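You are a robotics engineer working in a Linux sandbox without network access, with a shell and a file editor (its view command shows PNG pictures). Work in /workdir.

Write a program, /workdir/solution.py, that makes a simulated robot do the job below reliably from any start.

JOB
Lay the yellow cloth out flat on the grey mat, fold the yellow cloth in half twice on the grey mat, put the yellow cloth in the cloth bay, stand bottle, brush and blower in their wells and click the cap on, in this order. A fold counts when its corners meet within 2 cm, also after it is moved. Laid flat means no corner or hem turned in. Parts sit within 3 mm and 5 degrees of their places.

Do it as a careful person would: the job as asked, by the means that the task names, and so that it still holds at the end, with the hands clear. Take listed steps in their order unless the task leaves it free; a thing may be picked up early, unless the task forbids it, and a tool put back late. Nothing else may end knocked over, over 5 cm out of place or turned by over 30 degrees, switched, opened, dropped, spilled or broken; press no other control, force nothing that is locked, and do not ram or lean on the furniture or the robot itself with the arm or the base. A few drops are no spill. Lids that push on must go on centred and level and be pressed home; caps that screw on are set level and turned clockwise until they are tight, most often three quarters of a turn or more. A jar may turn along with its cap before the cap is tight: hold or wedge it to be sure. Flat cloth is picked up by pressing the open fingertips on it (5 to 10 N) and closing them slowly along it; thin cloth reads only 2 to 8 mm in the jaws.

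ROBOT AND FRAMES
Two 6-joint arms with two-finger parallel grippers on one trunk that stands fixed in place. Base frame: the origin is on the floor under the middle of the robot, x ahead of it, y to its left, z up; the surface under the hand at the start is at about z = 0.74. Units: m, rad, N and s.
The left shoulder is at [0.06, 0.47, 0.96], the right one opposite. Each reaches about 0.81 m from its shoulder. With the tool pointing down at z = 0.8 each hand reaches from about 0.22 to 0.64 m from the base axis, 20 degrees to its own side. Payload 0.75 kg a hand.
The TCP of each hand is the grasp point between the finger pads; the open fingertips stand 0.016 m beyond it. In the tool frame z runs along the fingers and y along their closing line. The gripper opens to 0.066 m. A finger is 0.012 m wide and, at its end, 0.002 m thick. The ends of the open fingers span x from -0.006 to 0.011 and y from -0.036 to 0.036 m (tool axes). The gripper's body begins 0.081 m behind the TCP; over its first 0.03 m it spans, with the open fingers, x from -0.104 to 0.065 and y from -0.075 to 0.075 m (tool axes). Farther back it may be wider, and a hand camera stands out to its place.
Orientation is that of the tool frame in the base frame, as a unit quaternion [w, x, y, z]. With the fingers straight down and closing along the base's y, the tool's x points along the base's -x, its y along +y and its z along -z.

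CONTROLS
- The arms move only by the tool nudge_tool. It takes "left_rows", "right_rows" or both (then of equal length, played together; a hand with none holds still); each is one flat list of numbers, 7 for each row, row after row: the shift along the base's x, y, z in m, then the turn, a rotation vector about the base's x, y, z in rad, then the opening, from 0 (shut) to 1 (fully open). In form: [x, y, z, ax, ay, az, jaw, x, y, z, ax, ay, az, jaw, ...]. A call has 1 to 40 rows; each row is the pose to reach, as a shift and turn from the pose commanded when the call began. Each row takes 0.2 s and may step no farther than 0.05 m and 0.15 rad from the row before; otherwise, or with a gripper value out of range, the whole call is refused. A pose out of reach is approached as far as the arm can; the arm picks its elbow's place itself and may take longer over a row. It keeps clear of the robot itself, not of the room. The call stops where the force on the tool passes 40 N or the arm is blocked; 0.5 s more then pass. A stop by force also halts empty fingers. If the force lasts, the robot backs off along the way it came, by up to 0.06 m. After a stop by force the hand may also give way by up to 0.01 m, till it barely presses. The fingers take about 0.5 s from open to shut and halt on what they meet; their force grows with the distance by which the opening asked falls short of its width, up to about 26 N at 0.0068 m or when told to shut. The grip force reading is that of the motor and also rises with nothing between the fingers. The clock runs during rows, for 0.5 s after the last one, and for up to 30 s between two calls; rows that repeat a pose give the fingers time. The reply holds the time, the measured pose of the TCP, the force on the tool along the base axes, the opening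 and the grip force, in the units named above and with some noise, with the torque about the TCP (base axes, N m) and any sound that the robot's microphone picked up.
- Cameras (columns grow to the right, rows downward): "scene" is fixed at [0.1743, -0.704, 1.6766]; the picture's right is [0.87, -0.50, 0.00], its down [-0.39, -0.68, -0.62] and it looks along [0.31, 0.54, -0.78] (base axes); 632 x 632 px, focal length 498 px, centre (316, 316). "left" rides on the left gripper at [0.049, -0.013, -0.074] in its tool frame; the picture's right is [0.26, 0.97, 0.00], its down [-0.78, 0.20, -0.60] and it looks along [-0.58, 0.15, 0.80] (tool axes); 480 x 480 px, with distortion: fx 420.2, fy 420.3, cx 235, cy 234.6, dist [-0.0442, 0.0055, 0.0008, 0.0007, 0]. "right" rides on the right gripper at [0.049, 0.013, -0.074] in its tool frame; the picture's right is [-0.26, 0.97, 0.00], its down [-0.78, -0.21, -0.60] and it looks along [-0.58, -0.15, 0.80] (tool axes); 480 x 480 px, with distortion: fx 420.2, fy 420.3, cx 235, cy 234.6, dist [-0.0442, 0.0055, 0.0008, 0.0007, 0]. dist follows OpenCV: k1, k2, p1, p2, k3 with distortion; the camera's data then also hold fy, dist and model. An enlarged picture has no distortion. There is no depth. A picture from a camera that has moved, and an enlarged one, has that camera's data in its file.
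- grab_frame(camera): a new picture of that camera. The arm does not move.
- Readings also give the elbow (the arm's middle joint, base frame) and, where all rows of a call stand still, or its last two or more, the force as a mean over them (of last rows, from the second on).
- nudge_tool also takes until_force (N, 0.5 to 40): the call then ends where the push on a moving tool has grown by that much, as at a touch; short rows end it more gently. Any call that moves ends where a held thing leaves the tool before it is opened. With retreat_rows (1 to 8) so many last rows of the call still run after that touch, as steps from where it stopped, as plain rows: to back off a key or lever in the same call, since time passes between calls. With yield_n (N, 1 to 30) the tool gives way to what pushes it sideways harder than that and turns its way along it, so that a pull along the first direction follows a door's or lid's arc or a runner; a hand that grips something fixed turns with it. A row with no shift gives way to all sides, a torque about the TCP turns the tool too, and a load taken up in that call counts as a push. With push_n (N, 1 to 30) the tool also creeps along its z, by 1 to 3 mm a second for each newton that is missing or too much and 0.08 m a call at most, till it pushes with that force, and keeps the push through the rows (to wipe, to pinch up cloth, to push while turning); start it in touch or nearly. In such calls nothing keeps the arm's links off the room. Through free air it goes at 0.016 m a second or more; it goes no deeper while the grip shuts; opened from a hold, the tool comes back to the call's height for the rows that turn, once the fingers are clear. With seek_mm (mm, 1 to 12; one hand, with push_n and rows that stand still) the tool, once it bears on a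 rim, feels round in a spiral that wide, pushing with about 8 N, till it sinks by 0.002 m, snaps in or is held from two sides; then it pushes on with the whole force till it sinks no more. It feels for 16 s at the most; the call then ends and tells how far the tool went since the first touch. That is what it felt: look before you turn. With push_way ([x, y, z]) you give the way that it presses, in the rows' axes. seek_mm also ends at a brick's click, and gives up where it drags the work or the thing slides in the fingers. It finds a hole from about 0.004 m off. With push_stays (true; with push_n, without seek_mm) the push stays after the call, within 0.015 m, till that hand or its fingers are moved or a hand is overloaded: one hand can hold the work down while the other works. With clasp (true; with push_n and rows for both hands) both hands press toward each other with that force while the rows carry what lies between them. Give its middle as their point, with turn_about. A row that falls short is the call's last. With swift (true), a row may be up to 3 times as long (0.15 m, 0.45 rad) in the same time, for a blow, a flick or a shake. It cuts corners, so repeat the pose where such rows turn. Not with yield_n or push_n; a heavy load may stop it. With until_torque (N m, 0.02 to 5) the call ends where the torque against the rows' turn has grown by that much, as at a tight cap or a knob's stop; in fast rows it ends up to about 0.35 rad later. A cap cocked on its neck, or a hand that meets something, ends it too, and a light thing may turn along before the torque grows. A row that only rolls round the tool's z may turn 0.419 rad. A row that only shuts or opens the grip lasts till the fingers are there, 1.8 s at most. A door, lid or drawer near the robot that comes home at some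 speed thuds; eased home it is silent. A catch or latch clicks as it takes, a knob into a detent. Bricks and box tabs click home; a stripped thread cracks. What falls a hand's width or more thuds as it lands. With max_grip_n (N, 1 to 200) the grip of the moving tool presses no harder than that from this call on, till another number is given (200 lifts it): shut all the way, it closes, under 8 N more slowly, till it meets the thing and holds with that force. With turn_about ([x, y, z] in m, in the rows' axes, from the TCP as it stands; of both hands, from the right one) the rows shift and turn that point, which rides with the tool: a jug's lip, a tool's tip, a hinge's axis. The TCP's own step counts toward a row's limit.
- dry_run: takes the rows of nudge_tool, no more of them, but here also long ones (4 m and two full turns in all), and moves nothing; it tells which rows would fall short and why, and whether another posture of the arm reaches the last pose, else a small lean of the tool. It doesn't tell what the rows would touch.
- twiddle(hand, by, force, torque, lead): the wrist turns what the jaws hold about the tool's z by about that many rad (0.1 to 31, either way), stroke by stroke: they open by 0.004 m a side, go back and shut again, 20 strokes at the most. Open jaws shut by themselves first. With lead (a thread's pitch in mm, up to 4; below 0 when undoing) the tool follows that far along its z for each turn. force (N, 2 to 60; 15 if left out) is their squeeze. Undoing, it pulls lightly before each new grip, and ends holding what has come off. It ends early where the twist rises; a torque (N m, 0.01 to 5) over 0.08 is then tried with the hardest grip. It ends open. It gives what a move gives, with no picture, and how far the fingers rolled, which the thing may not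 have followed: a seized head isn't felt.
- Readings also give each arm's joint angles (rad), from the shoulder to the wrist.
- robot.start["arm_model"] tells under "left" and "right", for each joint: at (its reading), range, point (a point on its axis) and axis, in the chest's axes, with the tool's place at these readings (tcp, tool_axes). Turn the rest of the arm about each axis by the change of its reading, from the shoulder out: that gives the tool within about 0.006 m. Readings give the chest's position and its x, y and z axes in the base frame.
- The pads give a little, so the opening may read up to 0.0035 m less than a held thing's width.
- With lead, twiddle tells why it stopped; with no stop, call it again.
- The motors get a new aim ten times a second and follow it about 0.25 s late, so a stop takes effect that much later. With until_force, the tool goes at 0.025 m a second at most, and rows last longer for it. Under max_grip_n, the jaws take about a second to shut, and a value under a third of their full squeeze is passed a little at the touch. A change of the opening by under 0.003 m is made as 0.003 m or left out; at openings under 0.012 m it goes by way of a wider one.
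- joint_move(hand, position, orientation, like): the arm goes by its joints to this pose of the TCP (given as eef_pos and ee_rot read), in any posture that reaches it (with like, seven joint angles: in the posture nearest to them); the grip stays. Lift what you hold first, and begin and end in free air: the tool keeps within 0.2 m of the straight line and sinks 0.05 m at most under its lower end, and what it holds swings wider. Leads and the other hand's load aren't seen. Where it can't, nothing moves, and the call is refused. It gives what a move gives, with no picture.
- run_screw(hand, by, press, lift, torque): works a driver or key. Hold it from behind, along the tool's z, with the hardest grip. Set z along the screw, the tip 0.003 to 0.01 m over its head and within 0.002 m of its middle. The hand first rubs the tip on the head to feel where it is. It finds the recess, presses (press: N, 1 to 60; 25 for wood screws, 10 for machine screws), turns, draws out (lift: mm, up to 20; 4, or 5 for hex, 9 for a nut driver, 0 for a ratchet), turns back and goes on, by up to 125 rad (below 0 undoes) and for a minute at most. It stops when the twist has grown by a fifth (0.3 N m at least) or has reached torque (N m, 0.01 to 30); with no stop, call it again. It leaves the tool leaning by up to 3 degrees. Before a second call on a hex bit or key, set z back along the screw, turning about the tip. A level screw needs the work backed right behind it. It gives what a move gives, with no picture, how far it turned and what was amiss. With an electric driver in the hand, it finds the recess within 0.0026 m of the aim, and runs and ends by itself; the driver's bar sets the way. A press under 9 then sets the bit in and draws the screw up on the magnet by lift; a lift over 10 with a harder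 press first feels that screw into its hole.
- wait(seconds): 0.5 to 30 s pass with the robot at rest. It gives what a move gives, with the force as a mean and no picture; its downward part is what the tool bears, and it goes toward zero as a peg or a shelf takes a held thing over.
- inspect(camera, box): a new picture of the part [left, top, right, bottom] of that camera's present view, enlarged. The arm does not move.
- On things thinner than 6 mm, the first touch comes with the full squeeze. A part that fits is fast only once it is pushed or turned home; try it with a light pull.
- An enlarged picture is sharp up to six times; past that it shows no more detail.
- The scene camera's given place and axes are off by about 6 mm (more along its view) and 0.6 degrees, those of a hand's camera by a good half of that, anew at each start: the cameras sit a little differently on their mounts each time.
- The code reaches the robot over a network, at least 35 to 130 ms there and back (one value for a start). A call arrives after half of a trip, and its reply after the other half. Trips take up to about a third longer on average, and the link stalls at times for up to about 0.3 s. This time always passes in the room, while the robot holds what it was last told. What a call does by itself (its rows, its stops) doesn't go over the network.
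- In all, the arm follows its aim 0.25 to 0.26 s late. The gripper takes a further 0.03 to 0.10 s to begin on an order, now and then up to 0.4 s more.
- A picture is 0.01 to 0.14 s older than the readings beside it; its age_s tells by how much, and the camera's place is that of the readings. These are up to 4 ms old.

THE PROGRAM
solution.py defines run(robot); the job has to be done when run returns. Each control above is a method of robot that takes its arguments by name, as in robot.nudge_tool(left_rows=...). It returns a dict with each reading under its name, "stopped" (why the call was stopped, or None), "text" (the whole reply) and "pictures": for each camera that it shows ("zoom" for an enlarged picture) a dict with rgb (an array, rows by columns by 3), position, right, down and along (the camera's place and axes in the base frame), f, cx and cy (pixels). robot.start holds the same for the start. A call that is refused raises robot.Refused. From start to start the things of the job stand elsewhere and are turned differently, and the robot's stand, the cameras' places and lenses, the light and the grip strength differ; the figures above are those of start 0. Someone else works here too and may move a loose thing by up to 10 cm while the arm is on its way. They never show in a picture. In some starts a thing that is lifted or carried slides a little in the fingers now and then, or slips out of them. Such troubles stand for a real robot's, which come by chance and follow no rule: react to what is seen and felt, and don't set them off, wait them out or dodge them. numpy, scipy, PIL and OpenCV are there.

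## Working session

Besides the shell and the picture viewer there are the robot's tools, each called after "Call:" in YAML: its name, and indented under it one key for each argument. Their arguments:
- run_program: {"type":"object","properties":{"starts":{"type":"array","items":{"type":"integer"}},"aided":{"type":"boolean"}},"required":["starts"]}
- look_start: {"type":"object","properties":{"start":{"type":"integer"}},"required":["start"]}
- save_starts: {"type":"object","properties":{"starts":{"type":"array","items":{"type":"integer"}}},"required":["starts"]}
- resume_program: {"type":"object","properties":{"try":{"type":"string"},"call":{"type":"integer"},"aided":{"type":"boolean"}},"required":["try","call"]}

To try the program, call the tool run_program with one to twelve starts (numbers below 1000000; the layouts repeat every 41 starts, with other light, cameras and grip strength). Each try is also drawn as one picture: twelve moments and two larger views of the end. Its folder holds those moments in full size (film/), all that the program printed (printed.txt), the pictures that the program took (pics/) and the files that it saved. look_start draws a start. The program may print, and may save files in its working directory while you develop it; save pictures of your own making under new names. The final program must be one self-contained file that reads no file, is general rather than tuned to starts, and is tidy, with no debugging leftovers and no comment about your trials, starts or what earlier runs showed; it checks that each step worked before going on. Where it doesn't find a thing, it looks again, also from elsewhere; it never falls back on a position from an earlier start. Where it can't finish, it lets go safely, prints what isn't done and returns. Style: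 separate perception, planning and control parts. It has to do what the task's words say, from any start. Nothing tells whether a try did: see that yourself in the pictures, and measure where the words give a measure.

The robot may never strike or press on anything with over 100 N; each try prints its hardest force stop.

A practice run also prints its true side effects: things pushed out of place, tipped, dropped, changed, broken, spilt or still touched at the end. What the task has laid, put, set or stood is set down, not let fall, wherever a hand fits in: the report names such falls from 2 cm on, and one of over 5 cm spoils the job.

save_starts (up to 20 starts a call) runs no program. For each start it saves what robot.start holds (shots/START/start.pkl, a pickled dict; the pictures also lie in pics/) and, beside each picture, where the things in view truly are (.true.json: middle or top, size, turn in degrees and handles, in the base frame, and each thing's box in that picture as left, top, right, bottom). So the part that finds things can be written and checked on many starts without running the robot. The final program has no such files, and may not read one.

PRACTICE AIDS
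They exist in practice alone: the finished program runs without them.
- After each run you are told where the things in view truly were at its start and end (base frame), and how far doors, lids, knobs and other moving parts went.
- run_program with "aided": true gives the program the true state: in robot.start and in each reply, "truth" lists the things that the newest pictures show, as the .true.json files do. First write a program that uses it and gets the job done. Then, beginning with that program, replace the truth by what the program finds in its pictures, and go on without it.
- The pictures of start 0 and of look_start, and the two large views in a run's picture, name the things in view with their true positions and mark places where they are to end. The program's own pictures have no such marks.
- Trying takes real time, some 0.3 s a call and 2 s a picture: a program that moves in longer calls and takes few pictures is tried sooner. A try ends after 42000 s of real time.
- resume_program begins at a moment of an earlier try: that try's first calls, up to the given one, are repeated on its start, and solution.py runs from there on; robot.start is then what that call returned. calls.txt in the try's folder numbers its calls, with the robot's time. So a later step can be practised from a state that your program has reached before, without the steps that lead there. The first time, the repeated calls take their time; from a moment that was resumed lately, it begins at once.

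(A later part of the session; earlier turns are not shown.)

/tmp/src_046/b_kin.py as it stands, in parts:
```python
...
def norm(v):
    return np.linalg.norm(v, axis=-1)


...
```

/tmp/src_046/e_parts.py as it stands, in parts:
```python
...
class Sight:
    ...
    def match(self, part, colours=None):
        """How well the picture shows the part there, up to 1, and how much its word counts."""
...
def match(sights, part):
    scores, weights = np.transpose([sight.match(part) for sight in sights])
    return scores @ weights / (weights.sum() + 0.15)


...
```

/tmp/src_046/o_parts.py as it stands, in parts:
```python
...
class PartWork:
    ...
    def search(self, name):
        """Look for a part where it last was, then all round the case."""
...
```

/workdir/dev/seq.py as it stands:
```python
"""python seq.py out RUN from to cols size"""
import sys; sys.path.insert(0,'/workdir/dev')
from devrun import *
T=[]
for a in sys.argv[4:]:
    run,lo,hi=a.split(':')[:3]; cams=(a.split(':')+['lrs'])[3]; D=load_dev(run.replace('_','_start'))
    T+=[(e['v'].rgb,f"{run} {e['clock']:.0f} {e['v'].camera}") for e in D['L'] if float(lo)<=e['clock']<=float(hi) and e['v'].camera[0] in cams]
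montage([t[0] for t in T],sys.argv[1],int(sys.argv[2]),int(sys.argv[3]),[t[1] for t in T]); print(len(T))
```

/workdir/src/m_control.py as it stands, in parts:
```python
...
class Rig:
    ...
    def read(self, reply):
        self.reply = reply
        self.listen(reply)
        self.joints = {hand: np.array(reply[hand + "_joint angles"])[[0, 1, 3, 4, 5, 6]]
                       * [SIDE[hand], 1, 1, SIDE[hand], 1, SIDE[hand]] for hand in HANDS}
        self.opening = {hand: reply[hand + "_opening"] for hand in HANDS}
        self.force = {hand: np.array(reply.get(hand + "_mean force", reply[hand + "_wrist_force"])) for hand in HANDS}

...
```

```bash
cd /workdir; cat > dev/hangnum.py <<'EOF'
import sys,re,glob,ast,numpy as np
for run in sorted(glob.glob(f'/workdir/runs/{sys.argv[1]}_start*'),key=lambda r:int(r.split('start')[-1])):
    L=open(run+'/log.txt').read().split('\n'); n=0
    for i,l in enumerate(L):
        m=re.match(r'\[(\d+) (\d+)\] hang (\{.*\}) (\(.*\))',l)
        if not m: continue
        H=ast.literal_eval(m[3]); C=np.array(ast.literal_eval(m[4])[0])
        if len(H)<2 or H['l'][2][2]<950: continue
        nxt=[x for x in L[i:i+14] if 'outline area' in x]; act=[x for x in L[i:i+10] if 'ACT spread_once' in x]; rel=[x for x in L[i:i+10] if 'released' in x]
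        if not nxt or not rel: continue
        R=np.array(ast.literal_eval(rel[0].split('released ')[1])[0])
        free=[k for k in range(4) if k not in (H['l'][0],H['r'][0])]
        if len(free)!=2: continue
        free.sort(key=lambda k:C[k,1]); s=''
        for h,k in zip('rl',free):
            sg=1 if h=='r' else -1; t=np.array(H[h][2]); o=(C[k]-t)*[1,sg,1]
            e=(R[k]-R[H[h][0]])*[1,sg,1]
            s+=f" | {h}{H[h][0]}@{H[h][1]:2d} c{k} hang x{o[0]:4d} in{o[1]:4d} z{o[2]:5d} -> len{e[0]:4d} in{e[1]:4d} z{R[k,2]-740:3d}"
        print(run.split('start')[-1].rjust(2),m[2].rjust(3),'F' if act and "'flip': 1" in act[0] else ' ',s,re.search(r'area ([\d.]+)',nxt[0])[1]); n+=1
EOF
python dev/hangnum.py 048; python dev/hangnum.py 047
```

```text
 0 186    | r0@28 c1 hang x -16 in -19 z -239 -> len 210 in   1 z  1 | l3@23 c2 hang x   0 in -24 z -272 -> len 309 in   8 z  5 0.83
 0 243 F  | r1@15 c0 hang x  61 in -33 z -249 -> len 250 in -33 z  3 | l2@ 4 c3 hang x  13 in  -7 z -290 -> len 281 in   9 z  1 0.90
 2 149    | r0@21 c1 hang x  -1 in  39 z -261 -> len 219 in -19 z  1 | l3@21 c2 hang x  90 in  -8 z -238 -> len 283 in -54 z  2 0.78
 2 253    | r0@19 c1 hang x  22 in -56 z -238 -> len 301 in  -6 z  3 | l3@23 c2 hang x   2 in  19 z -286 -> len 313 in -15 z  2 0.97
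 4 148    | r0@22 c1 hang x -35 in  39 z -247 -> len 219 in  19 z  1 | l3@26 c2 hang x -64 in -16 z -206 -> len 171 in -38 z  4 0.62
 4 196    | r0@12 c1 hang x -17 in  18 z -252 -> len 249 in   8 z  1 | l3@19 c2 hang x -11 in  58 z -204 -> len 162 in  27 z  1 0.62
 5 206    | r0@27 c1 hang x -35 in   1 z -245 -> len 181 in  77 z  1 | l3@17 c2 hang x -27 in -26 z -254 -> len 266 in  -2 z  4 0.75
 5 251 F  | r1@69 c0 hang x  57 in -42 z -231 -> len 157 in -58 z  1 | l2@10 c3 hang x  -4 in  73 z -286 -> len  10 in-148 z  1 0.31
 7 192    | r0@24 c1 hang x -34 in  23 z -242 -> len 228 in  58 z  1 | l3@26 c2 hang x  26 in -33 z -258 -> len 284 in -63 z  3 0.81
 7 234 F  | r1@22 c0 hang x  81 in  -9 z -214 -> len 196 in -79 z 15 | l2@15 c3 hang x -20 in  36 z -270 -> len 235 in  52 z 19 0.66
 7 275    | r1@22 c0 hang x  86 in  60 z -143 -> len 237 in -61 z  5 | l2@31 c3 hang x  44 in   1 z -167 -> len 229 in  30 z 18 0.63
 7 317 F  | r0@18 c1 hang x -27 in   8 z -278 -> len 202 in  28 z  2 | l3@22 c2 hang x  16 in -38 z -278 -> len 240 in -24 z  2 0.85
 8 160    | r0@32 c1 hang x -39 in  14 z -242 -> len 222 in  35 z  1 | l3@20 c2 hang x -40 in  30 z -238 -> len 243 in  -7 z  5 0.68
 8 202    | r0@25 c1 hang x -19 in   7 z -239 -> len 231 in  41 z  1 | l3@17 c2 hang x  15 in -45 z -239 -> len 291 in -28 z 10 0.85
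 8 278    | r0@26 c1 hang x   3 in   5 z -245 -> len 253 in  55 z  1 | l3@21 c2 hang x  17 in -40 z -255 -> len 293 in -30 z  5 0.94
 8 352    | r0@13 c1 hang x -10 in  11 z -245 -> len 250 in  49 z  1 | l3@23 c2 hang x  15 in -39 z -253 -> len 290 in -31 z  5 0.94
10 153    | r0@20 c1 hang x  32 in -11 z -248 -> len 288 in  -3 z  9 | l3@21 c2 hang x -23 in -20 z -284 -> len 309 in  -6 z  1 0.94
11 158    | r0@45 c1 hang x   5 in  51 z -130 -> len 161 in  59 z  1 | l3@23 c2 hang x  27 in  65 z -267 -> len 295 in  87 z  4 0.66
11 207 F  | r2@18 c1 hang x   9 in -25 z -277 -> len 253 in -17 z  1 | l3@20 c0 hang x  30 in  -6 z -283 -> len 281 in -12 z  4 0.87
11 323 F  | r1@14 c2 hang x  -4 in -24 z -289 -> len 235 in -28 z  1 | l0@10 c3 hang x  -7 in -20 z -298 -> len 279 in  11 z  1 0.93
12 146    | r0@25 c1 hang x -67 in   2 z -234 -> len 231 in  37 z  1 | l3@25 c2 hang x  -7 in  -4 z -286 -> len 311 in  -8 z  6 0.81
12 214    | r0@18 c1 hang x -27 in  11 z -247 -> len 282 in  15 z  1 | l3@24 c2 hang x   3 in  -5 z -274 -> len 306 in -23 z  5 0.92
13 167    | r0@28 c1 hang x   1 in  27 z -246 -> len 282 in  65 z  8 | l3@11 c2 hang x  -7 in -43 z -224 -> len 176 in  -5 z  1 0.76
14 124    | r0@37 c1 hang x -32 in  -1 z -240 -> len 281 in  14 z  1 | l3@23 c2 hang x -25 in -21 z -267 -> len 236 in  22 z  1 0.89
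14 365    | r0@26 c1 hang x -20 in  10 z -235 -> len 279 in  24 z  1 | l3@23 c2 hang x  -2 in -12 z -259 -> len 299 in -28 z  2 0.95
16 169    | r2@23 c3 hang x  21 in 116 z -221 -> len 277 in 117 z  7 | l1@ 9 c0 hang x  11 in  -7 z -126 -> len  57 in -26 z  1 0.61
16 218 F  | r3@20 c2 hang x  29 in  32 z -287 -> len 261 in  67 z  1 | l0@ 5 c1 hang x  65 in  15 z -209 -> len 183 in  11 z 13 0.69
16 272 F  | r2@23 c3 hang x -20 in -32 z -296 -> len 308 in  -8 z  1 | l1@27 c0 hang x -54 in  13 z -287 -> len 290 in -24 z  1 0.96
 1 459    | r0@102 c1 hang x -13 in -25 z -182 -> len 186 in -48 z  1 | l3@12 c2 hang x  21 in  53 z -250 -> len 282 in  85 z  7 0.75
 3 160    | r0@31 c1 hang x  15 in   7 z -240 -> len 282 in  13 z  4 | l3@26 c2 hang x   3 in -58 z -227 -> len 243 in -25 z  6 0.77
 3 364    | r3@15 c2 hang x  16 in  -9 z  -14 -> len  18 in   2 z 12 | l1@13 c0 hang x -12 in  -6 z  -15 -> len   4 in -17 z  6 0.26
 3 415 F  | r3@124 c2 hang x -35 in  28 z -138 -> len -41 in  21 z  1 | l0@139 c1 hang x  19 in -12 z -139 -> len -14 in -16 z 14 0.43
 6 184    | r0@33 c1 hang x -11 in  -4 z -253 -> len 278 in  27 z  1 | l3@ 5 c2 hang x  19 in -27 z -276 -> len 300 in -18 z  4 0.92
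 6 417    | r0@ 1 c1 hang x -18 in  23 z -261 -> len 277 in  36 z  1 | l3@25 c2 hang x  21 in -47 z -251 -> len 273 in -39 z  1 0.84
 9 138    | r0@30 c1 hang x -17 in   2 z -242 -> len 289 in   8 z  1 | l3@ 9 c2 hang x  25 in -28 z -273 -> len 307 in  -8 z  1 0.94
15 146    | r0@39 c1 hang x -27 in  41 z  -58 -> len 110 in  26 z  1 | l3@ 6 c2 hang x  18 in 104 z -252 -> len 247 in  90 z  1 0.67
15 187    | r1@71 c0 hang x  29 in -30 z -237 -> len 119 in-110 z 20 | l2@ 7 c3 hang x -17 in  61 z -266 -> len  81 in  86 z  7 0.31
15 449 F  | r0@56 c3 hang x -21 in  73 z -154 -> len  23 in 103 z  1 | l2@ 4 c1 hang x  -8 in 110 z -203 -> len 125 in 143 z  1 0.38
17 196    | r0@26 c1 hang x -19 in -25 z -240 -> len 244 in  12 z  2 | l3@38 c2 hang x   8 in -22 z -290 -> len 302 in  -4 z  8 0.80
21 173    | r3@ 4 c0 hang x  18 in  -2 z -284 -> len 306 in -15 z  6 | l2@16 c1 hang x -25 in  -5 z -250 -> len 266 in  27 z  1 0.94
21 393    | r3@14 c0 hang x  24 in -58 z -259 -> len 299 in -46 z  5 | l2@18 c1 hang x -17 in  45 z -284 -> len 282 in  28 z  1 0.96
23 166    | r0@16 c1 hang x  -3 in  12 z -255 -> len 253 in  39 z  1 | l3@41 c2 hang x -22 in -40 z -247 -> len 287 in -44 z  9 0.86
23 380    | r0@ 2 c1 hang x -10 in  -6 z -265 -> len 269 in  21 z  1 | l3@ 7 c2 hang x  39 in   1 z -290 -> len 303 in  -6 z  8 0.98
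25 189    | r0@16 c1 hang x -14 in   5 z -253 -> len 238 in  18 z 16 | l3@ 7 c2 hang x  17 in -12 z -272 -> len 274 in -27 z  1 0.81
25 413 F  | r1@19 c0 hang x  23 in -42 z -281 -> len 286 in -17 z  1 | l2@ 4 c3 hang x   1 in  14 z -283 -> len 290 in  -7 z  6 0.88
27 226    | r0@28 c1 hang x  -6 in -29 z -115 -> len 137 in   7 z  4 | l3@30 c2 hang x -17 in -28 z -190 -> len 193 in -15 z  1 0.49
27 272    | r0@24 c1 hang x  -9 in -13 z -235 -> len 292 in   9 z  4 | l3@15 c2 hang x  13 in -64 z -219 -> len 240 in -78 z  3 0.75
33 141    | r0@20 c1 hang x  19 in -17 z -250 -> len 308 in  -4 z  5 | l3@ 6 c2 hang x   7 in  -8 z -284 -> len 307 in  -7 z  5 0.96
33 412    | r1@ 8 c2 hang x  82 in -25 z -230 -> len 262 in -92 z  3 | l0@28 c3 hang x  10 in   7 z -257 -> len 295 in  25 z  6 0.78
39 159    | r0@18 c1 hang x  57 in -20 z -240 -> len 283 in -25 z  8 | l3@ 3 c2 hang x  -1 in   8 z -283 -> len 301 in  15 z  1 0.93
```

```bash
cd /workdir; cat > dev/f1num.py <<'EOF'
import sys,re,glob,ast,numpy as np
for b in sys.argv[1:]:
  for run in sorted(glob.glob(f'/workdir/runs/{b}_start*'),key=lambda r:int(r.split('start')[-1])):
    L=open(run+'/log.txt').read().split('\n')
    for i,l in enumerate(L):
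        if '] f1 ' not in l: continue
        j=max(k for k in range(i) if '] pinch {' in L[k]); P=ast.literal_eval(L[j].split('pinch ',1)[1])
        m=re.match(r'\[(\d+) (\d+)\] pinched (\{.*\}) (\(.*\))',[x for x in L[j:i] if 'pinched' in x][0]); H=ast.literal_eval(m[3]); C=np.array(ast.literal_eval(m[4])[0],float)
        o=[x for x in L[:j] if 'outline area' in x][-1]
        K=C[np.argsort(np.arctan2(*(C-C.mean(0))[:,1::-1].T))]
        s=''
        for h,(a,c) in zip('lr',((3,2),(0,1))):
            u=(K[c]-K[a]); ln=np.linalg.norm(u); u/=ln; t=np.array(H[h][2])-(K[a]+K[c])/2; t0=np.array(P[h][0])-(K[a]+K[c])/2
            s+=f" {h}: len{ln:.0f} aim{t0@u:4.0f} got{t@u:4.0f} in{abs(np.cross(t,u)[2]):3.0f} lean{P[h][2]:.1f} op{H[h][3]*1000:.1f} |"
        print(run.split('/')[-1].replace('start','').ljust(7),m[2],s,re.search(r'skew \S+',o)[0] if 'skew' in o else '',re.search(r'open \S+',o)[0] if 'open' in o else '',l.split('f1 ')[1].split('sheet')[0].replace('top-bottom far/near',''))
EOF
python dev/f1num.py 047 048; ls runs | cut -c1-3 | uniq -c | tr '\n' ' '
```

```text
047_3   216  l: len286 aim   1 got   2 in 13 lean0.0 op2.5 | r: len283 aim   1 got   2 in 12 lean0.0 op8.4 | skew 1.4 open 0.98 lead 0.0  [-15, 14, 6] [-9, 7, 3] 
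047_9   287  l: len281 aim  -6 got   0 in 13 lean0.0 op2.3 | r: len281 aim   2 got   4 in 12 lean0.0 op2.1 | skew 2.1 open 0.97 lead 0.0  [-12, 10, 7] [-9, 11, 4] 
047_17  316  l: len286 aim   0 got   2 in 15 lean0.3 op2.4 | r: len277 aim   1 got   6 in  9 lean0.0 op2.4 | skew 2.5 open 0.99 lead 0.0  [-18, 5, 17] [-5, 11, 4] 
047_21  462  l: len258 aim   9 got  14 in  0 lean0.0 op2.4 | r: len276 aim -11 got  -6 in 13 lean0.0 op2.4 | skew -5.8 open 0.98 lead -0.003  [16, 9, 12] [16, -3, 2] 
047_23  451  l: len276 aim  -6 got  -2 in 11 lean0.0 op2.2 | r: len244 aim  14 got  19 in  2 lean0.0 op2.2 | skew 4.9 open 0.97 lead 0.0  [-24, -10, 2] [-4, 10, 18] 
047_25  467  l: len263 aim  -7 got  -4 in  9 lean0.1 op8.0 | r: len274 aim  -8 got  -4 in 10 lean0.0 op2.7 | skew -1.5 open 0.97 lead -0.003  [17, 8, 9] [10, 5, 7] 
047_27  336  l: len269 aim   7 got   8 in 22 lean0.1 op2.4 | r: len283 aim  -1 got   2 in 12 lean0.0 op2.4 | skew 0.9 open 0.97 lead 0.0  [-14, 18, 4] [-11, 0, 13] 
047_39  330  l: len275 aim  -4 got  -3 in 11 lean0.0 op2.3 | r: len283 aim  -2 got   2 in 13 lean0.0 op2.2 | skew 1.7 open 0.99 lead 0.0  [-9, 10, 9] [-8, 10, 8] 
048_0   370  l: len250 aim  -7 got  -6 in  9 lean0.1 op2.3 | r: len228 aim -20 got -16 in 13 lean0.0 op2.3 | skew -0.8 open 0.91 lead -0.0055  [2, 24, 12] [-4, 33, 7] 
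048_2   367  l: len287 aim  -4 got   1 in 10 lean0.1 op2.3 | r: len253 aim -18 got -16 in 16 lean0.0 op2.3 | skew -1.9 open 0.99 lead -0.0055  [-3, 34, 4] [-6, 15, 3] 
048_10  210  l: len256 aim -22 got -17 in 20 lean0.0 op2.3 | r: len274 aim  -4 got  -2 in 12 lean0.0 op7.6 | skew 1.5 open 0.98 lead -0.0055  [-7, 7, 9] [2, -16, 0] 
048_12  316  l: len285 aim  -3 got   0 in 17 lean0.1 op2.3 | r: len282 aim  -6 got  -1 in 13 lean0.0 op1.6 | skew -0.5 open 0.99 lead -0.0055  [6, -13, 0] [-1, 9, 5] 
048_13  310  l: len263 aim   0 got   1 in 19 lean0.1 op2.0 | r: len286 aim  -4 got  -2 in  7 lean0.0 op2.4 | skew 1.2 open 0.97 lead -0.0055  [-2, 9, 9] [3, 32, 2] 
048_14  416  l: len280 aim  -4 got  -2 in  5 lean0.1 op2.4 | r: len234 aim  -5 got  -1 in  8 lean0.0 op2.7 | skew 6.7 open 0.98 lead -0.0055  [34, -12, 0] [-13, 21, 1] 
048_16  434  l: len281 aim  -5 got  -5 in 14 lean0.1 op7.7 | r: len286 aim -11 got  -7 in 20 lean0.0 op8.5 | skew -2.2 open 0.95 lead -0.0055  [1, 16, 2] [5, -6, 8] 
      1 004       3 005       2 006       1 007       1 008       4 009       6 010       1 011       1 012       1 013       1 014       1 015       1 016       1 017       1 018      12 019      12 020       1 021       1 022       1 023       1 024       1 025       1 026       1 027       1 028      12 029       1 030       1 031       1 032       1 033       1 034       1 035       1 036       1 037       1 038       1 039       1 040       1 041       1 042       1 043      12 044      12 045      12 046      12 047      12 048 
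```

```bash
cd /workdir; for s in 13 16 14; do echo == $s; awk '/\] f1 /{p=1} p' runs/048_start$s/log.txt | cut -c1-260 | head -22; done; for s in 10 12 2; do echo == $s; grep -E "cfg|f1 |scooped|FAILED" runs/048_start$s/log.txt | cut -c1-220; done
```

```text
== 13
[186 333] f1 lead -0.0055 top-bottom far/near [-2, 9, 9] [3, 32, 2] sheet [325, 159, 314, 159] 9 [7, 2, 2, 3] 186
[199 359] scooped left [307, -35, 751] 0.0017 ([[596, -19, 741], [594, -10, 750], [290, -8, 769], [293, -35, 741]], 0.48)
[211 376] scooped right [304, -131, 752] 0.0024 ([[596, -20, 741], [594, -11, 750], [292, -4, 776], [286, -26, 741]], 0.48)
[217 384] late far [[-5, -4, 1], [-8, 5, 10]] near [[-102, -45, 12], [-63, 3, 95]] [0.0017, 0.0024]
[217 384] far end moved [-6, 0, 0]
[223 388] down far [[-5, -3, 1], [-7, 6, 10]] near [[-81, -41, 4], [-27, 6, 35]] [0.0017, 0.0024]
[226 392] slipped out left ([[592, -18, 741], [592, -7, 746], [590, -5, 746], [520, -59, 745]], 0.26)
[233 400] slipped out right ([[598, -30, 741], [600, -17, 745], [598, -15, 745], [522, -63, 745]], 0.26)
[236 403] out far [[1, -16, 1], [4, -3, 5]] near [[-76, -45, 5], [2, -1, 5]] [0.0, 0.0167]
[239 412] outline area 0.28 ([[598, -30, 741], [600, -17, 745], [598, -15, 745], [522, -63, 745]], 0.26) [((1.0), 3, 84), ((0.96), 3, 132), ((1.0), 0, 159), ((0.84), 1, 6), ((0.88), 2, 21)]
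[239 412]    sheet [162, 180, 148, 161] ragged 12 blunt [1, 1, 1, 2]
[240 412] f2 (-0.004, -0.003, 0.014) max 91 near-far [-40, -14, 2] sheet [162, 180, 148, 161] 12 [1, 1, 1, 2] 240
== 16
[264 458] f1 lead -0.0055 top-bottom far/near [1, 16, 2] [5, -6, 8] sheet [315, 171, 315, 143] 8 [9, 11, 6, 8] 264
[277 479] scooped left [304, -36, 750] 0.0029 ([[284, -16, 759], [296, -31, 752], [586, -18, 741], [586, -1, 744]], 0.48)
[287 493] STOP stopped in row 4 (right hand): the force on the tool passed its limit at 40 N (the readings are from after the stop); the commanded pose is now the measured one
[289 496] scooped right [301, -138, 755] 0.0023 ([[286, -11, 760], [297, -27, 756], [587, -19, 741], [588, -3, 745]], 0.48)
[295 503] late far [[-7, -8, 1], [-6, 9, 4]] near [[-64, 8, 94], [-62, -4, 77]] [0.0027, 0.0023]
[295 503] far end moved [-6, 1, 0]
[301 508] down far [[-5, -8, 1], [-3, 8, 5]] near [[-23, 15, 34], [-22, 2, 18]] [0.0029, 0.0023]
[304 511] slipped out left ([[587, 7, 748], [573, -5, 745], [590, -21, 741], [591, -4, 741]], 0.26)
[311 519] slipped out right ([[610, -37, 748], [593, -45, 745], [608, -65, 741], [612, -48, 741]], 0.27)
[314 522] out far [[13, -53, 1], [18, -37, 1]] near [[16, -25, 8], [-1, -33, 5]] [0.0, 0.0163]
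[317 530] outline area 0.26 ([[610, -36, 748], [593, -44, 745], [608, -64, 741], [612, -48, 741]], 0.27) [((0.85), 2, 189), ((0.4), 2, 128), ((1.0), 0, 6), ((0.81), 1, 129)]
[317 530]    sheet [157, 176, 156, 158] ragged 12 blunt [2, 16, 4, 7]
[318 530] f2 (-0.004, -0.003, 0.014) max 29 near-far [-8, 16, 5] sheet [157, 176, 156, 158] 12 [2, 16, 4, 7] 318
[320 534] case ([0, 0], [0, 0])
[320 534] pinch edge ([[610, -36, 748], [593, -44, 745], [608, -64, 741], [612, -48, 741]], 0.27)
[327 545] pinched {'r': (2, 125, [533, -150, 746], 0.0038)} ([[608, -21, 748], [593, -37, 749], [607, -49, 741], [611, -32, 741]], 0.24)
[328 553] carried {'r': (1, 127, [413, -572, 757], 0.0035)} ([[481, -436, 763], [467, -457, 761], [471, -439, 753], [481, -441, 756]], 0.24)
[330 555] released ([[481, -435, 763], [467, -454, 759], [471, -438, 753], [481, -441, 756]], 0.25)
[332 558] outline area 0.26 ([[481, -435, 763], [467, -454, 759], [471, -438, 753], [481, -441, 756]], 0.25) [((0.4), 1, 191), ((1.0), 1, 139), ((1.0), 3, 3), ((0.96), 1, 140)]
[332 558]    sheet [153, 156, 162, 168] ragged 7 blunt [6, 2, 1, 8]
[332 558] st max 24 [57, 81, 758] outline [96, 98]
== 14
[266 439] f1 lead -0.0055 top-bottom far/near [34, -12, 0] [-13, 21, 1] sheet [326, 162, 315, 153] 15 [5, 4, 20, 2] 266
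[279 461] scooped left [311, -16, 748] 0.002 ([[602, -32, 741], [568, -21, 741], [287, -2, 755], [306, -16, 741]], 0.47)
[291 479] scooped right [303, -114, 752] 0.0031 ([[600, -34, 741], [567, -22, 741], [288, 4, 756], [305, -12, 743]], 0.47)
[297 486] late far [[-27, 8, 1], [7, -3, 1]] near [[-94, -28, 7], [-47, 27, 90]] [0.002, 0.0027]
[297 486] far end moved [-10, 2, 0]
[303 491] down far [[-25, 9, 0], [8, -3, 2]] near [[-73, -26, 5], [-10, 33, 28]] [0.002, 0.0031]
[306 494] slipped out left ([[599, -34, 741], [562, -21, 741], [602, 5, 741], [519, -58, 745]], 0.26)
[313 502] slipped out right ([[601, -49, 741], [565, -32, 740], [605, 1, 742], [520, -63, 745]], 0.27)
[316 505] out far [[-34, 9, 1], [3, -5, 1]] near [[-77, -26, 5], [5, 44, 1]] [0.0, 0.016]
[319 513] outline area 0.28 ([[593, -34, 741], [556, -22, 741], [593, 15, 741], [514, -58, 745]], 0.27) [((0.76), 3, 121), ((0.72), 0, 100), ((0.69), 2, 3), ((0.95), 3, 89)]
[319 513]    sheet [160, 171, 159, 166] ragged 12 blunt [3, 16, 0, 7]
[320 513] f2 (-0.004, -0.003, 0.008) max 108 near-far [-21, 7, 2] sheet [160, 171, 159, 166] 12 [3, 16, 0, 7] 320
== 10
[39 66] cfg None 0.008
[125 234] f1 lead -0.0055 top-bottom far/near [-7, 7, 9] [2, -16, 0] sheet [324, 162, 320, 133] 13 [4, 2, 1, 2] 125
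[138 259] scooped left [308, -35, 749] 0.0023 ([[597, -26, 741], [590, -19, 750], [286, -19, 762], [293, -32, 746]], 0.46)
[150 275] scooped right [300, -112, 752] 0.0023 ([[597, -35, 741], [591, -27, 750], [285, -12, 766], [292, -28, 752]], 0.45)
[153 277] FAILED f2 the strip's far end is out of reach ['f2', 'fold_second']
== 12
[19 34] cfg 4.0 0.008
[178 340] f1 lead -0.0055 top-bottom far/near [6, -13, 0] [-1, 9, 5] sheet [314, 170, 322, 142] 8 [3, 12, 11, 4] 178
[192 362] scooped left [311, -23, 748] 0.0025 ([[607, -20, 741], [601, -7, 741], [294, -6, 761], [297, -12, 751]], 0.49)
[204 380] scooped right [311, -120, 755] 0.002 ([[608, -22, 741], [602, -10, 741], [294, -4, 770], [298, -8, 759]], 0.48)
[207 382] FAILED f2 the strip's far end is out of reach ['f2', 'fold_second']
== 2
[39 65] cfg 2.0 0.014
[230 390] f1 lead -0.0055 top-bottom far/near [-3, 34, 4] [-6, 15, 3] sheet [319, 150, 329, 154] 14 [6, 3, 11, 5] 230
[244 411] scooped left [316, -33, 748] 0.002 ([[610, -47, 741], [607, -16, 744], [297, -14, 759], [307, -28, 741]], 0.46)
[256 428] scooped right [312, -137, 756] 0.002 ([[611, -47, 741], [608, -17, 744], [296, -12, 764], [306, -25, 746]], 0.46)
[259 429] FAILED f2 the strip's far end is out of reach ['f2', 'fold_second']
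```

```bash
cd /workdir; cat src/k_plan.py; cat dev/t_reach.py; cat dev/mock.py
```

```text
# ======================================================================================================
# Planning: the room and paths through it
# ======================================================================================================
ARM_GAP = 0.03
LEAST_WRIST_BEND = 0.3  # nearer to straight, the wrist would have to spin
LEVEL = np.zeros(3)
AHEAD, LEFTWARD = heading(0), heading(np.pi / 2)


def finger_points(opening):
    """Points on the edges of both fingers, in the tool frame."""
    tip = np.array([[-0.001, 0, 0.0155], [0.010, 0, 0.0155], [0.010, 0.003, 0.0155], [-0.001, 0.003, 0.0155]])
    root = np.array([[-0.022, 0.005, -0.046], [0.022, 0.005, -0.046], [0.022, 0.027, -0.046], [-0.022, 0.027, -0.046]])
    edges = np.linspace(tip, root, 7)
    points = np.vstack([edges.reshape(-1, 3), (edges[:, 2] + edges[:, 3]) / 2]) + [0, opening / 2, 0]
    return np.vstack([points, points * [1, -1, 1]])


class Room:
    """What the arms must keep clear of: the table, the platform, the case, the leaflet and the loose parts."""

    def __init__(self, calibration):
        self.calibration = calibration
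        self.parts, self.bay_filled = {}, False
        self.pushed_case = None  # the case's frame, once it has been touched
        self.leaflet, self.leaflet_half = calibration.mat @ Pose([MAT_HALF - 0.075, 0, 0], np.eye(3)), 0.36

    @property
    def case(self):
        return self.pushed_case or self.calibration.case

    def on_table(self, point):
        """Whether a point is over the part of the table that the job's things can be on."""
        x, y, _ = self.calibration.case.inv()(point)
        before_leaflet = self.leaflet.inv()(point)[0] < 0 or abs(self.leaflet.inv()(point)[1]) > self.leaflet_half
        return bool(-0.225 < x < 0.32 and -0.36 < y < 0.8 and before_leaflet)

    def distance(self, points, skip=()):
        """How far points are from all but the table."""
        in_case, (x, y, z) = self.case.inv()(points), self.leaflet.inv()(points).T
        before = (z - TABLE) * np.sin(LEAFLET_LEAN) - x * np.cos(LEAFLET_LEAN)
        gaps = [np.maximum(before, np.maximum(z - LEAFLET_TOP, np.abs(y) - self.leaflet_half))]
        if "case" not in skip:
            to_wall = BAY_HALF - np.abs(in_case[:, :2]).max(1)
            outside = np.minimum(box_distance(in_case, CASE_BOX, CASE_TOP), box_distance(in_case, BOARD_BOX, BOARD_TOP))
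            gaps.append(np.where((to_wall > 0) & (not self.bay_filled), np.hypot(to_wall, np.maximum(z - CASE_TOP, 0)), outside))
        gaps += [part.distance(points) for name, part in self.parts.items() if name not in skip]
        return np.min(gaps, 0)

    def clearance(self, hand, q, opening=JAW_SPAN, skip=(), load=None):
        """The arm's least gap to the room; its fingers may touch the table. `load`: balls in the tool frame."""
        arm = self.calibration.arm[hand]
        tool = arm.tool(q)
        centres, radii = (column[FINGER_BALLS:-10] for column in robot_balls(arm, q))
        gaps = [np.minimum(self.distance(centres, skip), centres[:, 2] - TABLE) - radii,
                box_distance(centres, (-1, PLATFORM_FRONT - 0.03, -1, 1), PLATFORM_TOP) - radii,
                self.distance(tool(finger_points(opening)), skip)]
        if load is not None:
            gaps.append(self.distance(tool(load[:, :3]), skip) - load[:, 3])
        return min(gap.min() for gap in gaps)

    def arms_apart(self, joints):
        (a, a_radii), (b, b_radii) = (robot_balls(self.calibration.arm[hand], joints[hand]) for hand in HANDS)
        return (norm(a[:, None] - b[None]) - a_radii[:, None] - b_radii[None]).min()

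    def admits(self, hand, pose, opening, margin=0.01, joints=None, **options):
        """The joint readings for a pose that is well within reach and clear, also of the other arm's `joints`."""
        arm = self.calibration.arm[hand]
        q = arm.joints(pose)
        farther = pose.shifted(0.016 * unit(at_height(pose.p - SHOULDER[hand], 0)))
        if q is None or q[4] < LEAST_WRIST_BEND or arm.joints(farther) is None:
            return None
        if joints is not None and self.arms_apart({**joints, hand: q}) < ARM_GAP:
            return None
        return q if self.clearance(hand, q, opening, **options) >= margin else None


def straight_path(arm, q, poses, counts=None):
    """Joint readings that take the tool from q along straight lines through the poses, or None."""
    path, last = [q], arm.tool(q)
    for k, pose in enumerate(poses):
        count = counts[k] if counts else steps_between(last, pose)
        for t in np.arange(1, count + 1) / count:
            q = arm.joints(last.towards(pose, t), path[-1])
            if q is None or np.abs(q - path[-1]).max() > 0.6:
                return None
            path.append(q)
        last = pose


def steps_between(a, b):
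    shift, turn = a.gap(b)
    return int(max(shift / 0.015, turn / 0.06)) + 1


def joint_path(q, goal):
    return np.linspace(q, goal, int(np.abs(goal - q).max() / 0.04) + 2)


def stretch_paths(paths):
    """Resample the hands' paths to one length."""
    count = max(len(path) for path in paths.values())
    return {hand: resample(path, np.linspace(0, len(path) - 1, count)) for hand, path in paths.items()}


def resample(path, places):
    return np.column_stack([np.interp(places, np.arange(len(path)), column) for column in np.transpose(path)])


def free_paths(room, hand, q, goal, opening, load=None):
    """Paths from q to the goal's joints that keep clear of the room, the shortest first."""
    arm = room.calibration.arm[hand]
    ends = [room.clearance(hand, end, opening, load=load) for end in (q, goal)]
    low = min(arm.tool(end).p[2] for end in (q, goal))
    for height in (0.0, 0.87, 0.93, 1.0, 1.07, 1.14):
        legs = []
        for end in (q, goal):
            pose = arm.tool(end)
            inward = unit(at_height(SHOULDER[hand] - pose.p, 0)) * max(0, height - pose.p[2])
            options = (straight_path(arm, end, [Pose(at_height(pose.p + share * inward, max(pose.p[2], height)), pose.r)])
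                       for share in (0, 0.3, 0.7))
            legs.append(next((leg for leg in options if leg is not None), None))
        if legs[0] is None or legs[1] is None:
            continue
        across = joint_path(legs[0][-1], legs[1][-1])
        tight = [(legs[0], min(ends[0], 0.02) - 0.004), (across, min(*ends, 0.035) - 0.003),
                 (legs[1], min(ends[1], 0.02) - 0.004)]
        if (all(room.clearance(hand, step, opening, load=load) >= margin for leg, margin in tight for step in leg)
                and all(arm.tool(step).p[2] >= max(min(low, 0.9) - 0.01, 0.83) for step in across)):
            yield np.vstack([legs[0], across[1:], legs[1][-2::-1]])


def looking_pose(hand, target, turn, distance):
    """The tool pose with this turn whose camera has the target in the free middle of its picture."""
    mount = CAMERA_MOUNT[hand]
    sight = turn @ mount.r @ unit([-0.03 * SIDE[hand], -0.14, 1])
    return Pose(target - distance * sight - turn @ mount.p, turn)


def plan_view(room, hand, target, distance, joints=None, swing=0.0, tilt=-0.3, roll=0.0, load=None):
    """Joint readings from which the hand's camera sees the target, as nearly as asked as the arm can; or None."""
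    options = sorted(((abs(more) + 0.6 * abs(turn) + 5 * nearer, more, turn, nearer) for nearer in (0, 0.06, 0.12)
                      for more in (0, -0.15, 0.15, 0.3, 0.45, 0.6, 0.8, 1.0) for turn in (0, 0.4, -0.4, 0.9, -0.9)))
    for _, more, turn, nearer in options:
        facing = bearing(target - SHOULDER[hand]) + swing + turn
        pose = looking_pose(hand, target, tool_turn(facing, tilt + more, roll), max(distance - nearer, 0.17))
        q = room.admits(hand, pose, JAW_SPAN, 0.035, joints, load=load)
        if q is not None and pose.p[2] > TABLE + 0.06:
            return q
    return None


def resting_joints(room, hand):
    return room.calibration.arm[hand].joints(Pose([0.36, -0.42 * SIDE[hand], 1.07], tool_turn(0.0)))
import sys,time,traceback; sys.path.insert(0,'/workdir/dev')
from mock import *
BAYS=[(.473,-.47),(.423,-.42),(.423,-.52),(.473,-.52),(.473,-.42),(.473,-.37)]
LEAF=[(.26,0,0),(.17,.01,6),(.2,.11,-19),(.185,-.1,15)]
def setup(bay,leaf):
    m=Mock(0); rig=m.rig=Rig(m); cal=rig.calibration=Calibration([bay[0]+.012,bay[1]+.35,0],[*bay,0]); room=rig.room=Room(cal); room.pushed_case=cal.case
    room.leaflet,room.leaflet_half=cal.mat@Pose([leaf[0],leaf[1],0],rot_z(np.radians(leaf[2]))),LEAFLET_HALF+.02
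    w=ClothWork(rig); w.rounds=20; w.travel=.34; w.fullness=1.1; w.plough_lean=.02; w.lead=-.003; w.beyond=0; w.wider=0; w.high=.008
    return m,rig,room,w
def rect(c,a,b,yaw=0): return c+np.array([[-a,-b,0],[a,-b,0],[a,b,0],[-a,b,0]])/2@rot_z(yaw).T
def attempt(name,f,m,w):
    t,c=m.t,time.process_time()
    try: f(); r='%s %.0f/%.1f'%(name,m.t-t,time.process_time()-c)
    except Failed as e:
        r='**%s: %s @%s**'%(name,e,[x.name for x in traceback.extract_tb(sys.exc_info()[2])[-3:]]); w.held={}; m.held={}; m.q={h:resting_joints(w.room,h) for h in HANDS}; w.rig.read(m.reply())
    return r
if __name__=='__main__':
  for bay in [BAYS[int(k)] for k in sys.argv[1]]:
    for leaf in [LEAF[int(k)] for k in sys.argv[2]]:
        m,rig,room,w=setup(bay,leaf); out=[]; S=CLOTH_SIDE
        def put(P): m.poly=P; w.middle=P.mean(0); return w.outline()
        o=put(rect(cloth_place(room,-1)-.02*AHEAD,S,S,.05)); q=Square(o)
        out.append(attempt('lay',lambda:w.spread_once(o,q),m,w))
        out.append(attempt('draw+',lambda:w.draw(o,q,draw_goal(room,q,1,.04)),m,w))
        out.append(attempt('pl-',lambda:w.plough(q,[32,16,24]),m,w))
        o=put(rect(cloth_place(room,1),S,S)); q=Square(o)
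        out.append(attempt('draw-',lambda:w.draw(o,q,draw_goal(room,q,-1,.08)),m,w))
        out.append(attempt('pl+',lambda:w.plough(q,[0,48,56]),m,w))
        miss=[p for qq in (q,Square(put(rect(cloth_place(room,-1),S,S)))) for p in range(0,64,8) if plan_plough(room,HANDS[int(qq.rim[p][1]<qq.pose.p[1])],qq,p) is None]
        for sk in (.03,-.03): q.skew=sk; out.append(attempt('un',lambda:w.unskew(o,q,2*sk),m,w))
        out.append(attempt('f1',lambda:w.fold_first(Sheet(o)),m,w))
        o=put(rect(strip_place(room)+.07*LEFTWARD,S,STRIP_WIDTH)); out.append(attempt('f2',lambda:w.fold_second(Sheet(o)),m,w))
        o=put(rect(strip_place(room)+.07*LEFTWARD+.078*AHEAD,.155,STRIP_WIDTH)); out.append(attempt('st',lambda:w.stow(Sheet(o)),m,w))
        print(bay,leaf,np.round([cloth_place(room,-1)[0],cloth_place(room,1)[0],strip_place(room)[0]],3),*out,'noplough',miss,flush=True)
"""kinematic stand-in for the robot: python mock.py START [file]"""
import sys,os,runpy; from copy import deepcopy; sys.path.insert(0,'/workdir/dev')
from lib import *
class Mock:
    class Refused(Exception): pass
    def __init__(s,seed):
        s.start=pickle.load(open(f'/workdir/shots/{seed}/start.pkl','rb')); V,s.T=shot(seed)
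        s.start['truth']=list(s.T.values()); s.r={k:v for k,v in s.start.items() if k!='pictures'}
        s.q=rd_joints(s.start); s.held={}; s.t=0; s.n=0
        for h in HANDS: s.r[h+'_opening']=.066
    def reply(s,pics=None):
        r=dict(s.r); r['clock']=s.t; r['stopped']=None; r['pictures']=pics or {}; r['truth']=deepcopy(list(s.T.values())); s.n+=1
        for h in HANDS:
            q=s.q[h]*[SIDE[h],1,1,SIDE[h],1,SIDE[h]]; r[h+'_joint angles']=list(np.insert(q,2,0))
        return r
    def nudge_tool(s,**k):
        n=0
        for h in HANDS:
            if h+'_rows' not in k: continue
            rows=np.array(k[h+'_rows']).reshape(-1,7); assert 1<=len(rows)<=40; assert n in (0,len(rows)); n=len(rows)
            P0=forward(h,s.q[h]); last=P0
            for row in rows:
                P=Pose(P0.p+row[:3],rot_exp(row[3:6])@P0.r); g=last.gap(P); assert g[0]<=.0505 and g[1]<=.151,('row too long',g); last=P
                q=inverse(h,P,s.q[h])
                if q is not None: s.q[h]=q
                else: print('mock: out of reach',h,P.p)
            C=s.T['yellow cloth']['own_corners']; tip=forward(h,s.q[h])(TIP)
            if rows[-1,6]<.02 and h not in s.held: s.held[h]=int(norm(np.array(C)-tip).argmin())
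            if rows[-1,6]>.1: s.held.pop(h,None)
            if h in s.held: C[s.held[h]]=list(tip)
            s.r[h+'_opening']=max(.066*rows[-1,6],.003)
        s.t+=n*.2+.5
        return s.reply()
    def wait(s,seconds): s.t+=seconds; return s.reply()
    def grab_frame(s,camera):
        p=dict(s.start['pictures'][camera]); 
        if camera!='scene':
            P=forward(camera,s.q[camera])@CAMERA_MOUNT[camera]; p.update(position=P.p,right=P.r[:,0],down=P.r[:,1],along=P.r[:,2],rgb=p['rgb']*0+90)
            v=View(camera,p,s.q,None)
            if getattr(s,"rig",None): v.pose=s.rig.calibration.camera_pose(v)
            img=np.ascontiguousarray(p['rgb']); C=np.array(s.poly if getattr(s,'poly',None) is not None else s.T['yellow cloth']['own_corners']); C=at_height(C,TABLE); C=C[np.argsort([bearing(c-C.mean(0)) for c in C])]
            pts=np.vstack([np.linspace(a,b,12) for a,b in zip(C,np.roll(C,-1,0))]); fill(img,v.project(pts),(200,170,30)); p['rgb']=img
        return s.reply({camera:p})
    def inspect(s,camera,box): return Mock.grab_frame(s,camera)
if __name__=='__main__':
    import traceback
    for seed in sys.argv[1].split(','):
        d=f'/tmp/mock_start{seed}'; os.makedirs(d,exist_ok=True); os.chdir(d); m=Mock(int(seed)); os.environ['MOCK']='1'
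        print('== start',seed)
        try: runpy.run_path(sys.argv[2] if len(sys.argv)>2 else '/workdir/solution.py')['run'](m)
        except Exception: print([(f.filename.split("/")[-1],f.lineno) for f in traceback.extract_tb(sys.exc_info()[2])[1:]],repr(sys.exc_info()[1]))
        print('sim',round(m.t),'calls',m.n)
```

```bash
cd /workdir; sed -n '/^27[0-9] /,/^314 /p' runs/048_start16/trace.txt | cut -c1-230 | tail -34; python dev/seq.py /tmp/a.png 4 400 048_16:500:531
```

```text
284 489.4 {'right_rows': 4} ('l', [311, -22, 762], [5, -7, -6], 0.0027) ('r', [317, -182, 774], [-6, -4, 6], 0.0338) 
285 490.6 {'right_rows': 3} ('l', [311, -22, 762], [4, -7, -7], 0.0027) ('r', [315, -182, 761], [-8, -11, 18], 0.0331) 
286 491.3 {'right_rows': 1} ('l', [311, -22, 762], [6, -6, -7], 0.0027) ('r', [316, -179, 761], [-4, -5, 0], 0.0335) 
287 492.6 {'right_rows': 5} ('l', [311, -22, 763], [0, 1, 1], 0.0027) ('r', [320, -166, 761], [-4, -9, 11], 0.0335) stopped in row 4 (right hand): the force on the tool passed its limit at 40 N (the readings are from after the sto
288 494.2 {'right_rows': 5} ('l', [311, -22, 763], [0, -2, 1], 0.0027) ('r', [312, -150, 764], [-4, -3, 1], 0.0338) 
289 495.9 {'right_rows': 6} ('l', [311, -22, 763], [1, -2, 0], 0.0027) ('r', [315, -157, 762], [2, 2, 4], 0.0023) 
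291 497.0 {'left_rows': 1, 'right_rows': 1} ('l', [310, -21, 762], [5, -9, -5], 0.0027) ('r', [314, -157, 769], [8, 5, -8], 0.0023) 
292 497.9 {'left_rows': 2, 'right_rows': 2} ('l', [308, -23, 764], [5, -13, -6], 0.0027) ('r', [313, -162, 770], [6, 12, -10], 0.0023) 
293 503.4 {'left_rows': 23, 'right_rows': 23} ('l', [521, -4, 812], [-10, 5, 5], 0.0027) ('r', [544, -148, 821], [-12, -2, 4], 0.0023) 
296 505.9 {'left_rows': 8, 'right_rows': 8} ('l', [556, -4, 761], [-9, 4, 6], 0.0027) ('r', [575, -141, 768], [-12, -3, 6], 0.0023) 
297 506.9 {'left_rows': 2, 'right_rows': 2} ('l', [555, -4, 760], [7, -8, -3], 0.0029) ('r', [576, -140, 766], [-12, 0, 5], 0.0023) 
298 507.9 {'right_rows': 2} ('l', [555, -4, 760], [6, -8, -3], 0.0029) ('r', [576, -141, 766], [10, 8, -8], 0.0023) 
302 509.4 {'left_rows': 4} ('l', [557, -3, 761], [3, 0, -6], 0.0166) ('r', [579, -147, 766], [8, 4, -7], 0.0023) 
303 510.8 {'left_rows': 4} ('l', [544, 23, 762], [11, -8, -9], 0.0166) ('r', [579, -147, 766], [8, 3, -7], 0.0023) 
305 512.0 {'left_rows': 3} ('l', [544, 25, 783], [7, -6, -10], 0.0) ('r', [579, -147, 766], [8, 4, -6], 0.0023) 
306 513.6 {'left_rows': 5} ('l', [557, -20, 790], [-10, 9, 6], 0.0) ('r', [579, -147, 766], [8, 3, -5], 0.0023) 
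307 515.0 {'left_rows': 4} ('l', [559, -22, 760], [-9, 9, 12], 0.0) ('r', [579, -148, 766], [7, 3, -5], 0.0023) 
308 516.1 {'left_rows': 3, 'push_n': 4.0, 'push_way': [0, 0, -1]} ('l', [559, -23, 760], [-9, 8, 12], 0.0) ('r', [579, -148, 767], [6, 3, -5], 0.0023) 
309 517.5 {'right_rows': 4} ('l', [559, -23, 760], [-8, 8, 11], 0.0) ('r', [577, -143, 768], [-2, -2, -5], 0.0163) 
310 519.2 {'right_rows': 6} ('l', [559, -23, 760], [-7, 6, 11], 0.0) ('r', [573, -184, 770], [15, 5, -8], 0.0163) 
312 520.7 {'left_rows': 3, 'right_rows': 3} ('l', [556, -21, 778], [10, -8, -10], 0.0) ('r', [573, -186, 798], [10, 3, -8], 0.0163) 
313 522.0 {'left_rows': 4, 'right_rows': 4} ('l', [547, 1, 796], [10, -9, -8], 0.0) ('r', [571, -206, 818], [13, 5, -7], 0.0163) 
315 530.4 {'left_rows': 37, 'right_rows': 37} ('l', [406, 6, 922], [6, -9, -1], 0.066) ('r', [371, -164, 899], [9, 9, -2], 0.0659) 
319 533.9 {'right_rows': 11} ('l', [406, 6, 923], [8, -10, 0], 0.066) ('r', [468, -480, 965], [0, 1, -6], 0.0659) 
321 537.6 {'right_rows': 14, 'left_rows': 14} ('l', [364, 422, 1061], [9, -2, 3], 0.066) ('r', [539, -176, 817], [3, 2, 4], 0.0659) 
323 539.4 {'right_rows': 5} ('l', [364, 423, 1061], [9, -2, 2], 0.066) ('r', [539, -173, 777], [-9, -6, 3], 0.0529) 
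324 540.3 {'right_rows': 2} ('l', [364, 423, 1061], [8, -1, 2], 0.066) ('r', [540, -171, 775], [-7, -3, 3], 0.0529) 
325 541.3 {'right_rows': 2} ('l', [364, 423, 1061], [8, -2, 2], 0.066) ('r', [539, -171, 765], [0, -1, 5], 0.0529) 
326 542.5 {'right_rows': 3, 'push_n': 8.0, 'push_way': [0, 0, -1]} ('l', [364, 423, 1061], [7, -2, 2], 0.066) ('r', [540, -171, 763], [-7, -5, 14], 0.0533) 
327 545.4 {'right_rows': 12} ('l', [363, 423, 1061], [7, -1, 1], 0.066) ('r', [545, -154, 766], [8, 4, 2], 0.0038) 
328 552.6 {'right_rows': 33} ('l', [362, 423, 1061], [5, -1, 0], 0.066) ('r', [424, -582, 772], [2, -2, 7], 0.0035) 
329 553.6 {'right_rows': 2} ('l', [362, 423, 1061], [5, -1, 0], 0.066) ('r', [423, -590, 774], [-4, 3, -4], 0.0235) 
330 555.4 {'right_rows': 6} ('l', [362, 423, 1061], [5, 0, 0], 0.066) ('r', [422, -604, 823], [-1, 1, -7], 0.0235) 
331 557.6 {'right_rows': 8} ('l', [362, 423, 1061], [5, -2, 1], 0.066) ('r', [374, -480, 946], [11, -1, -2], 0.066) 
11
```

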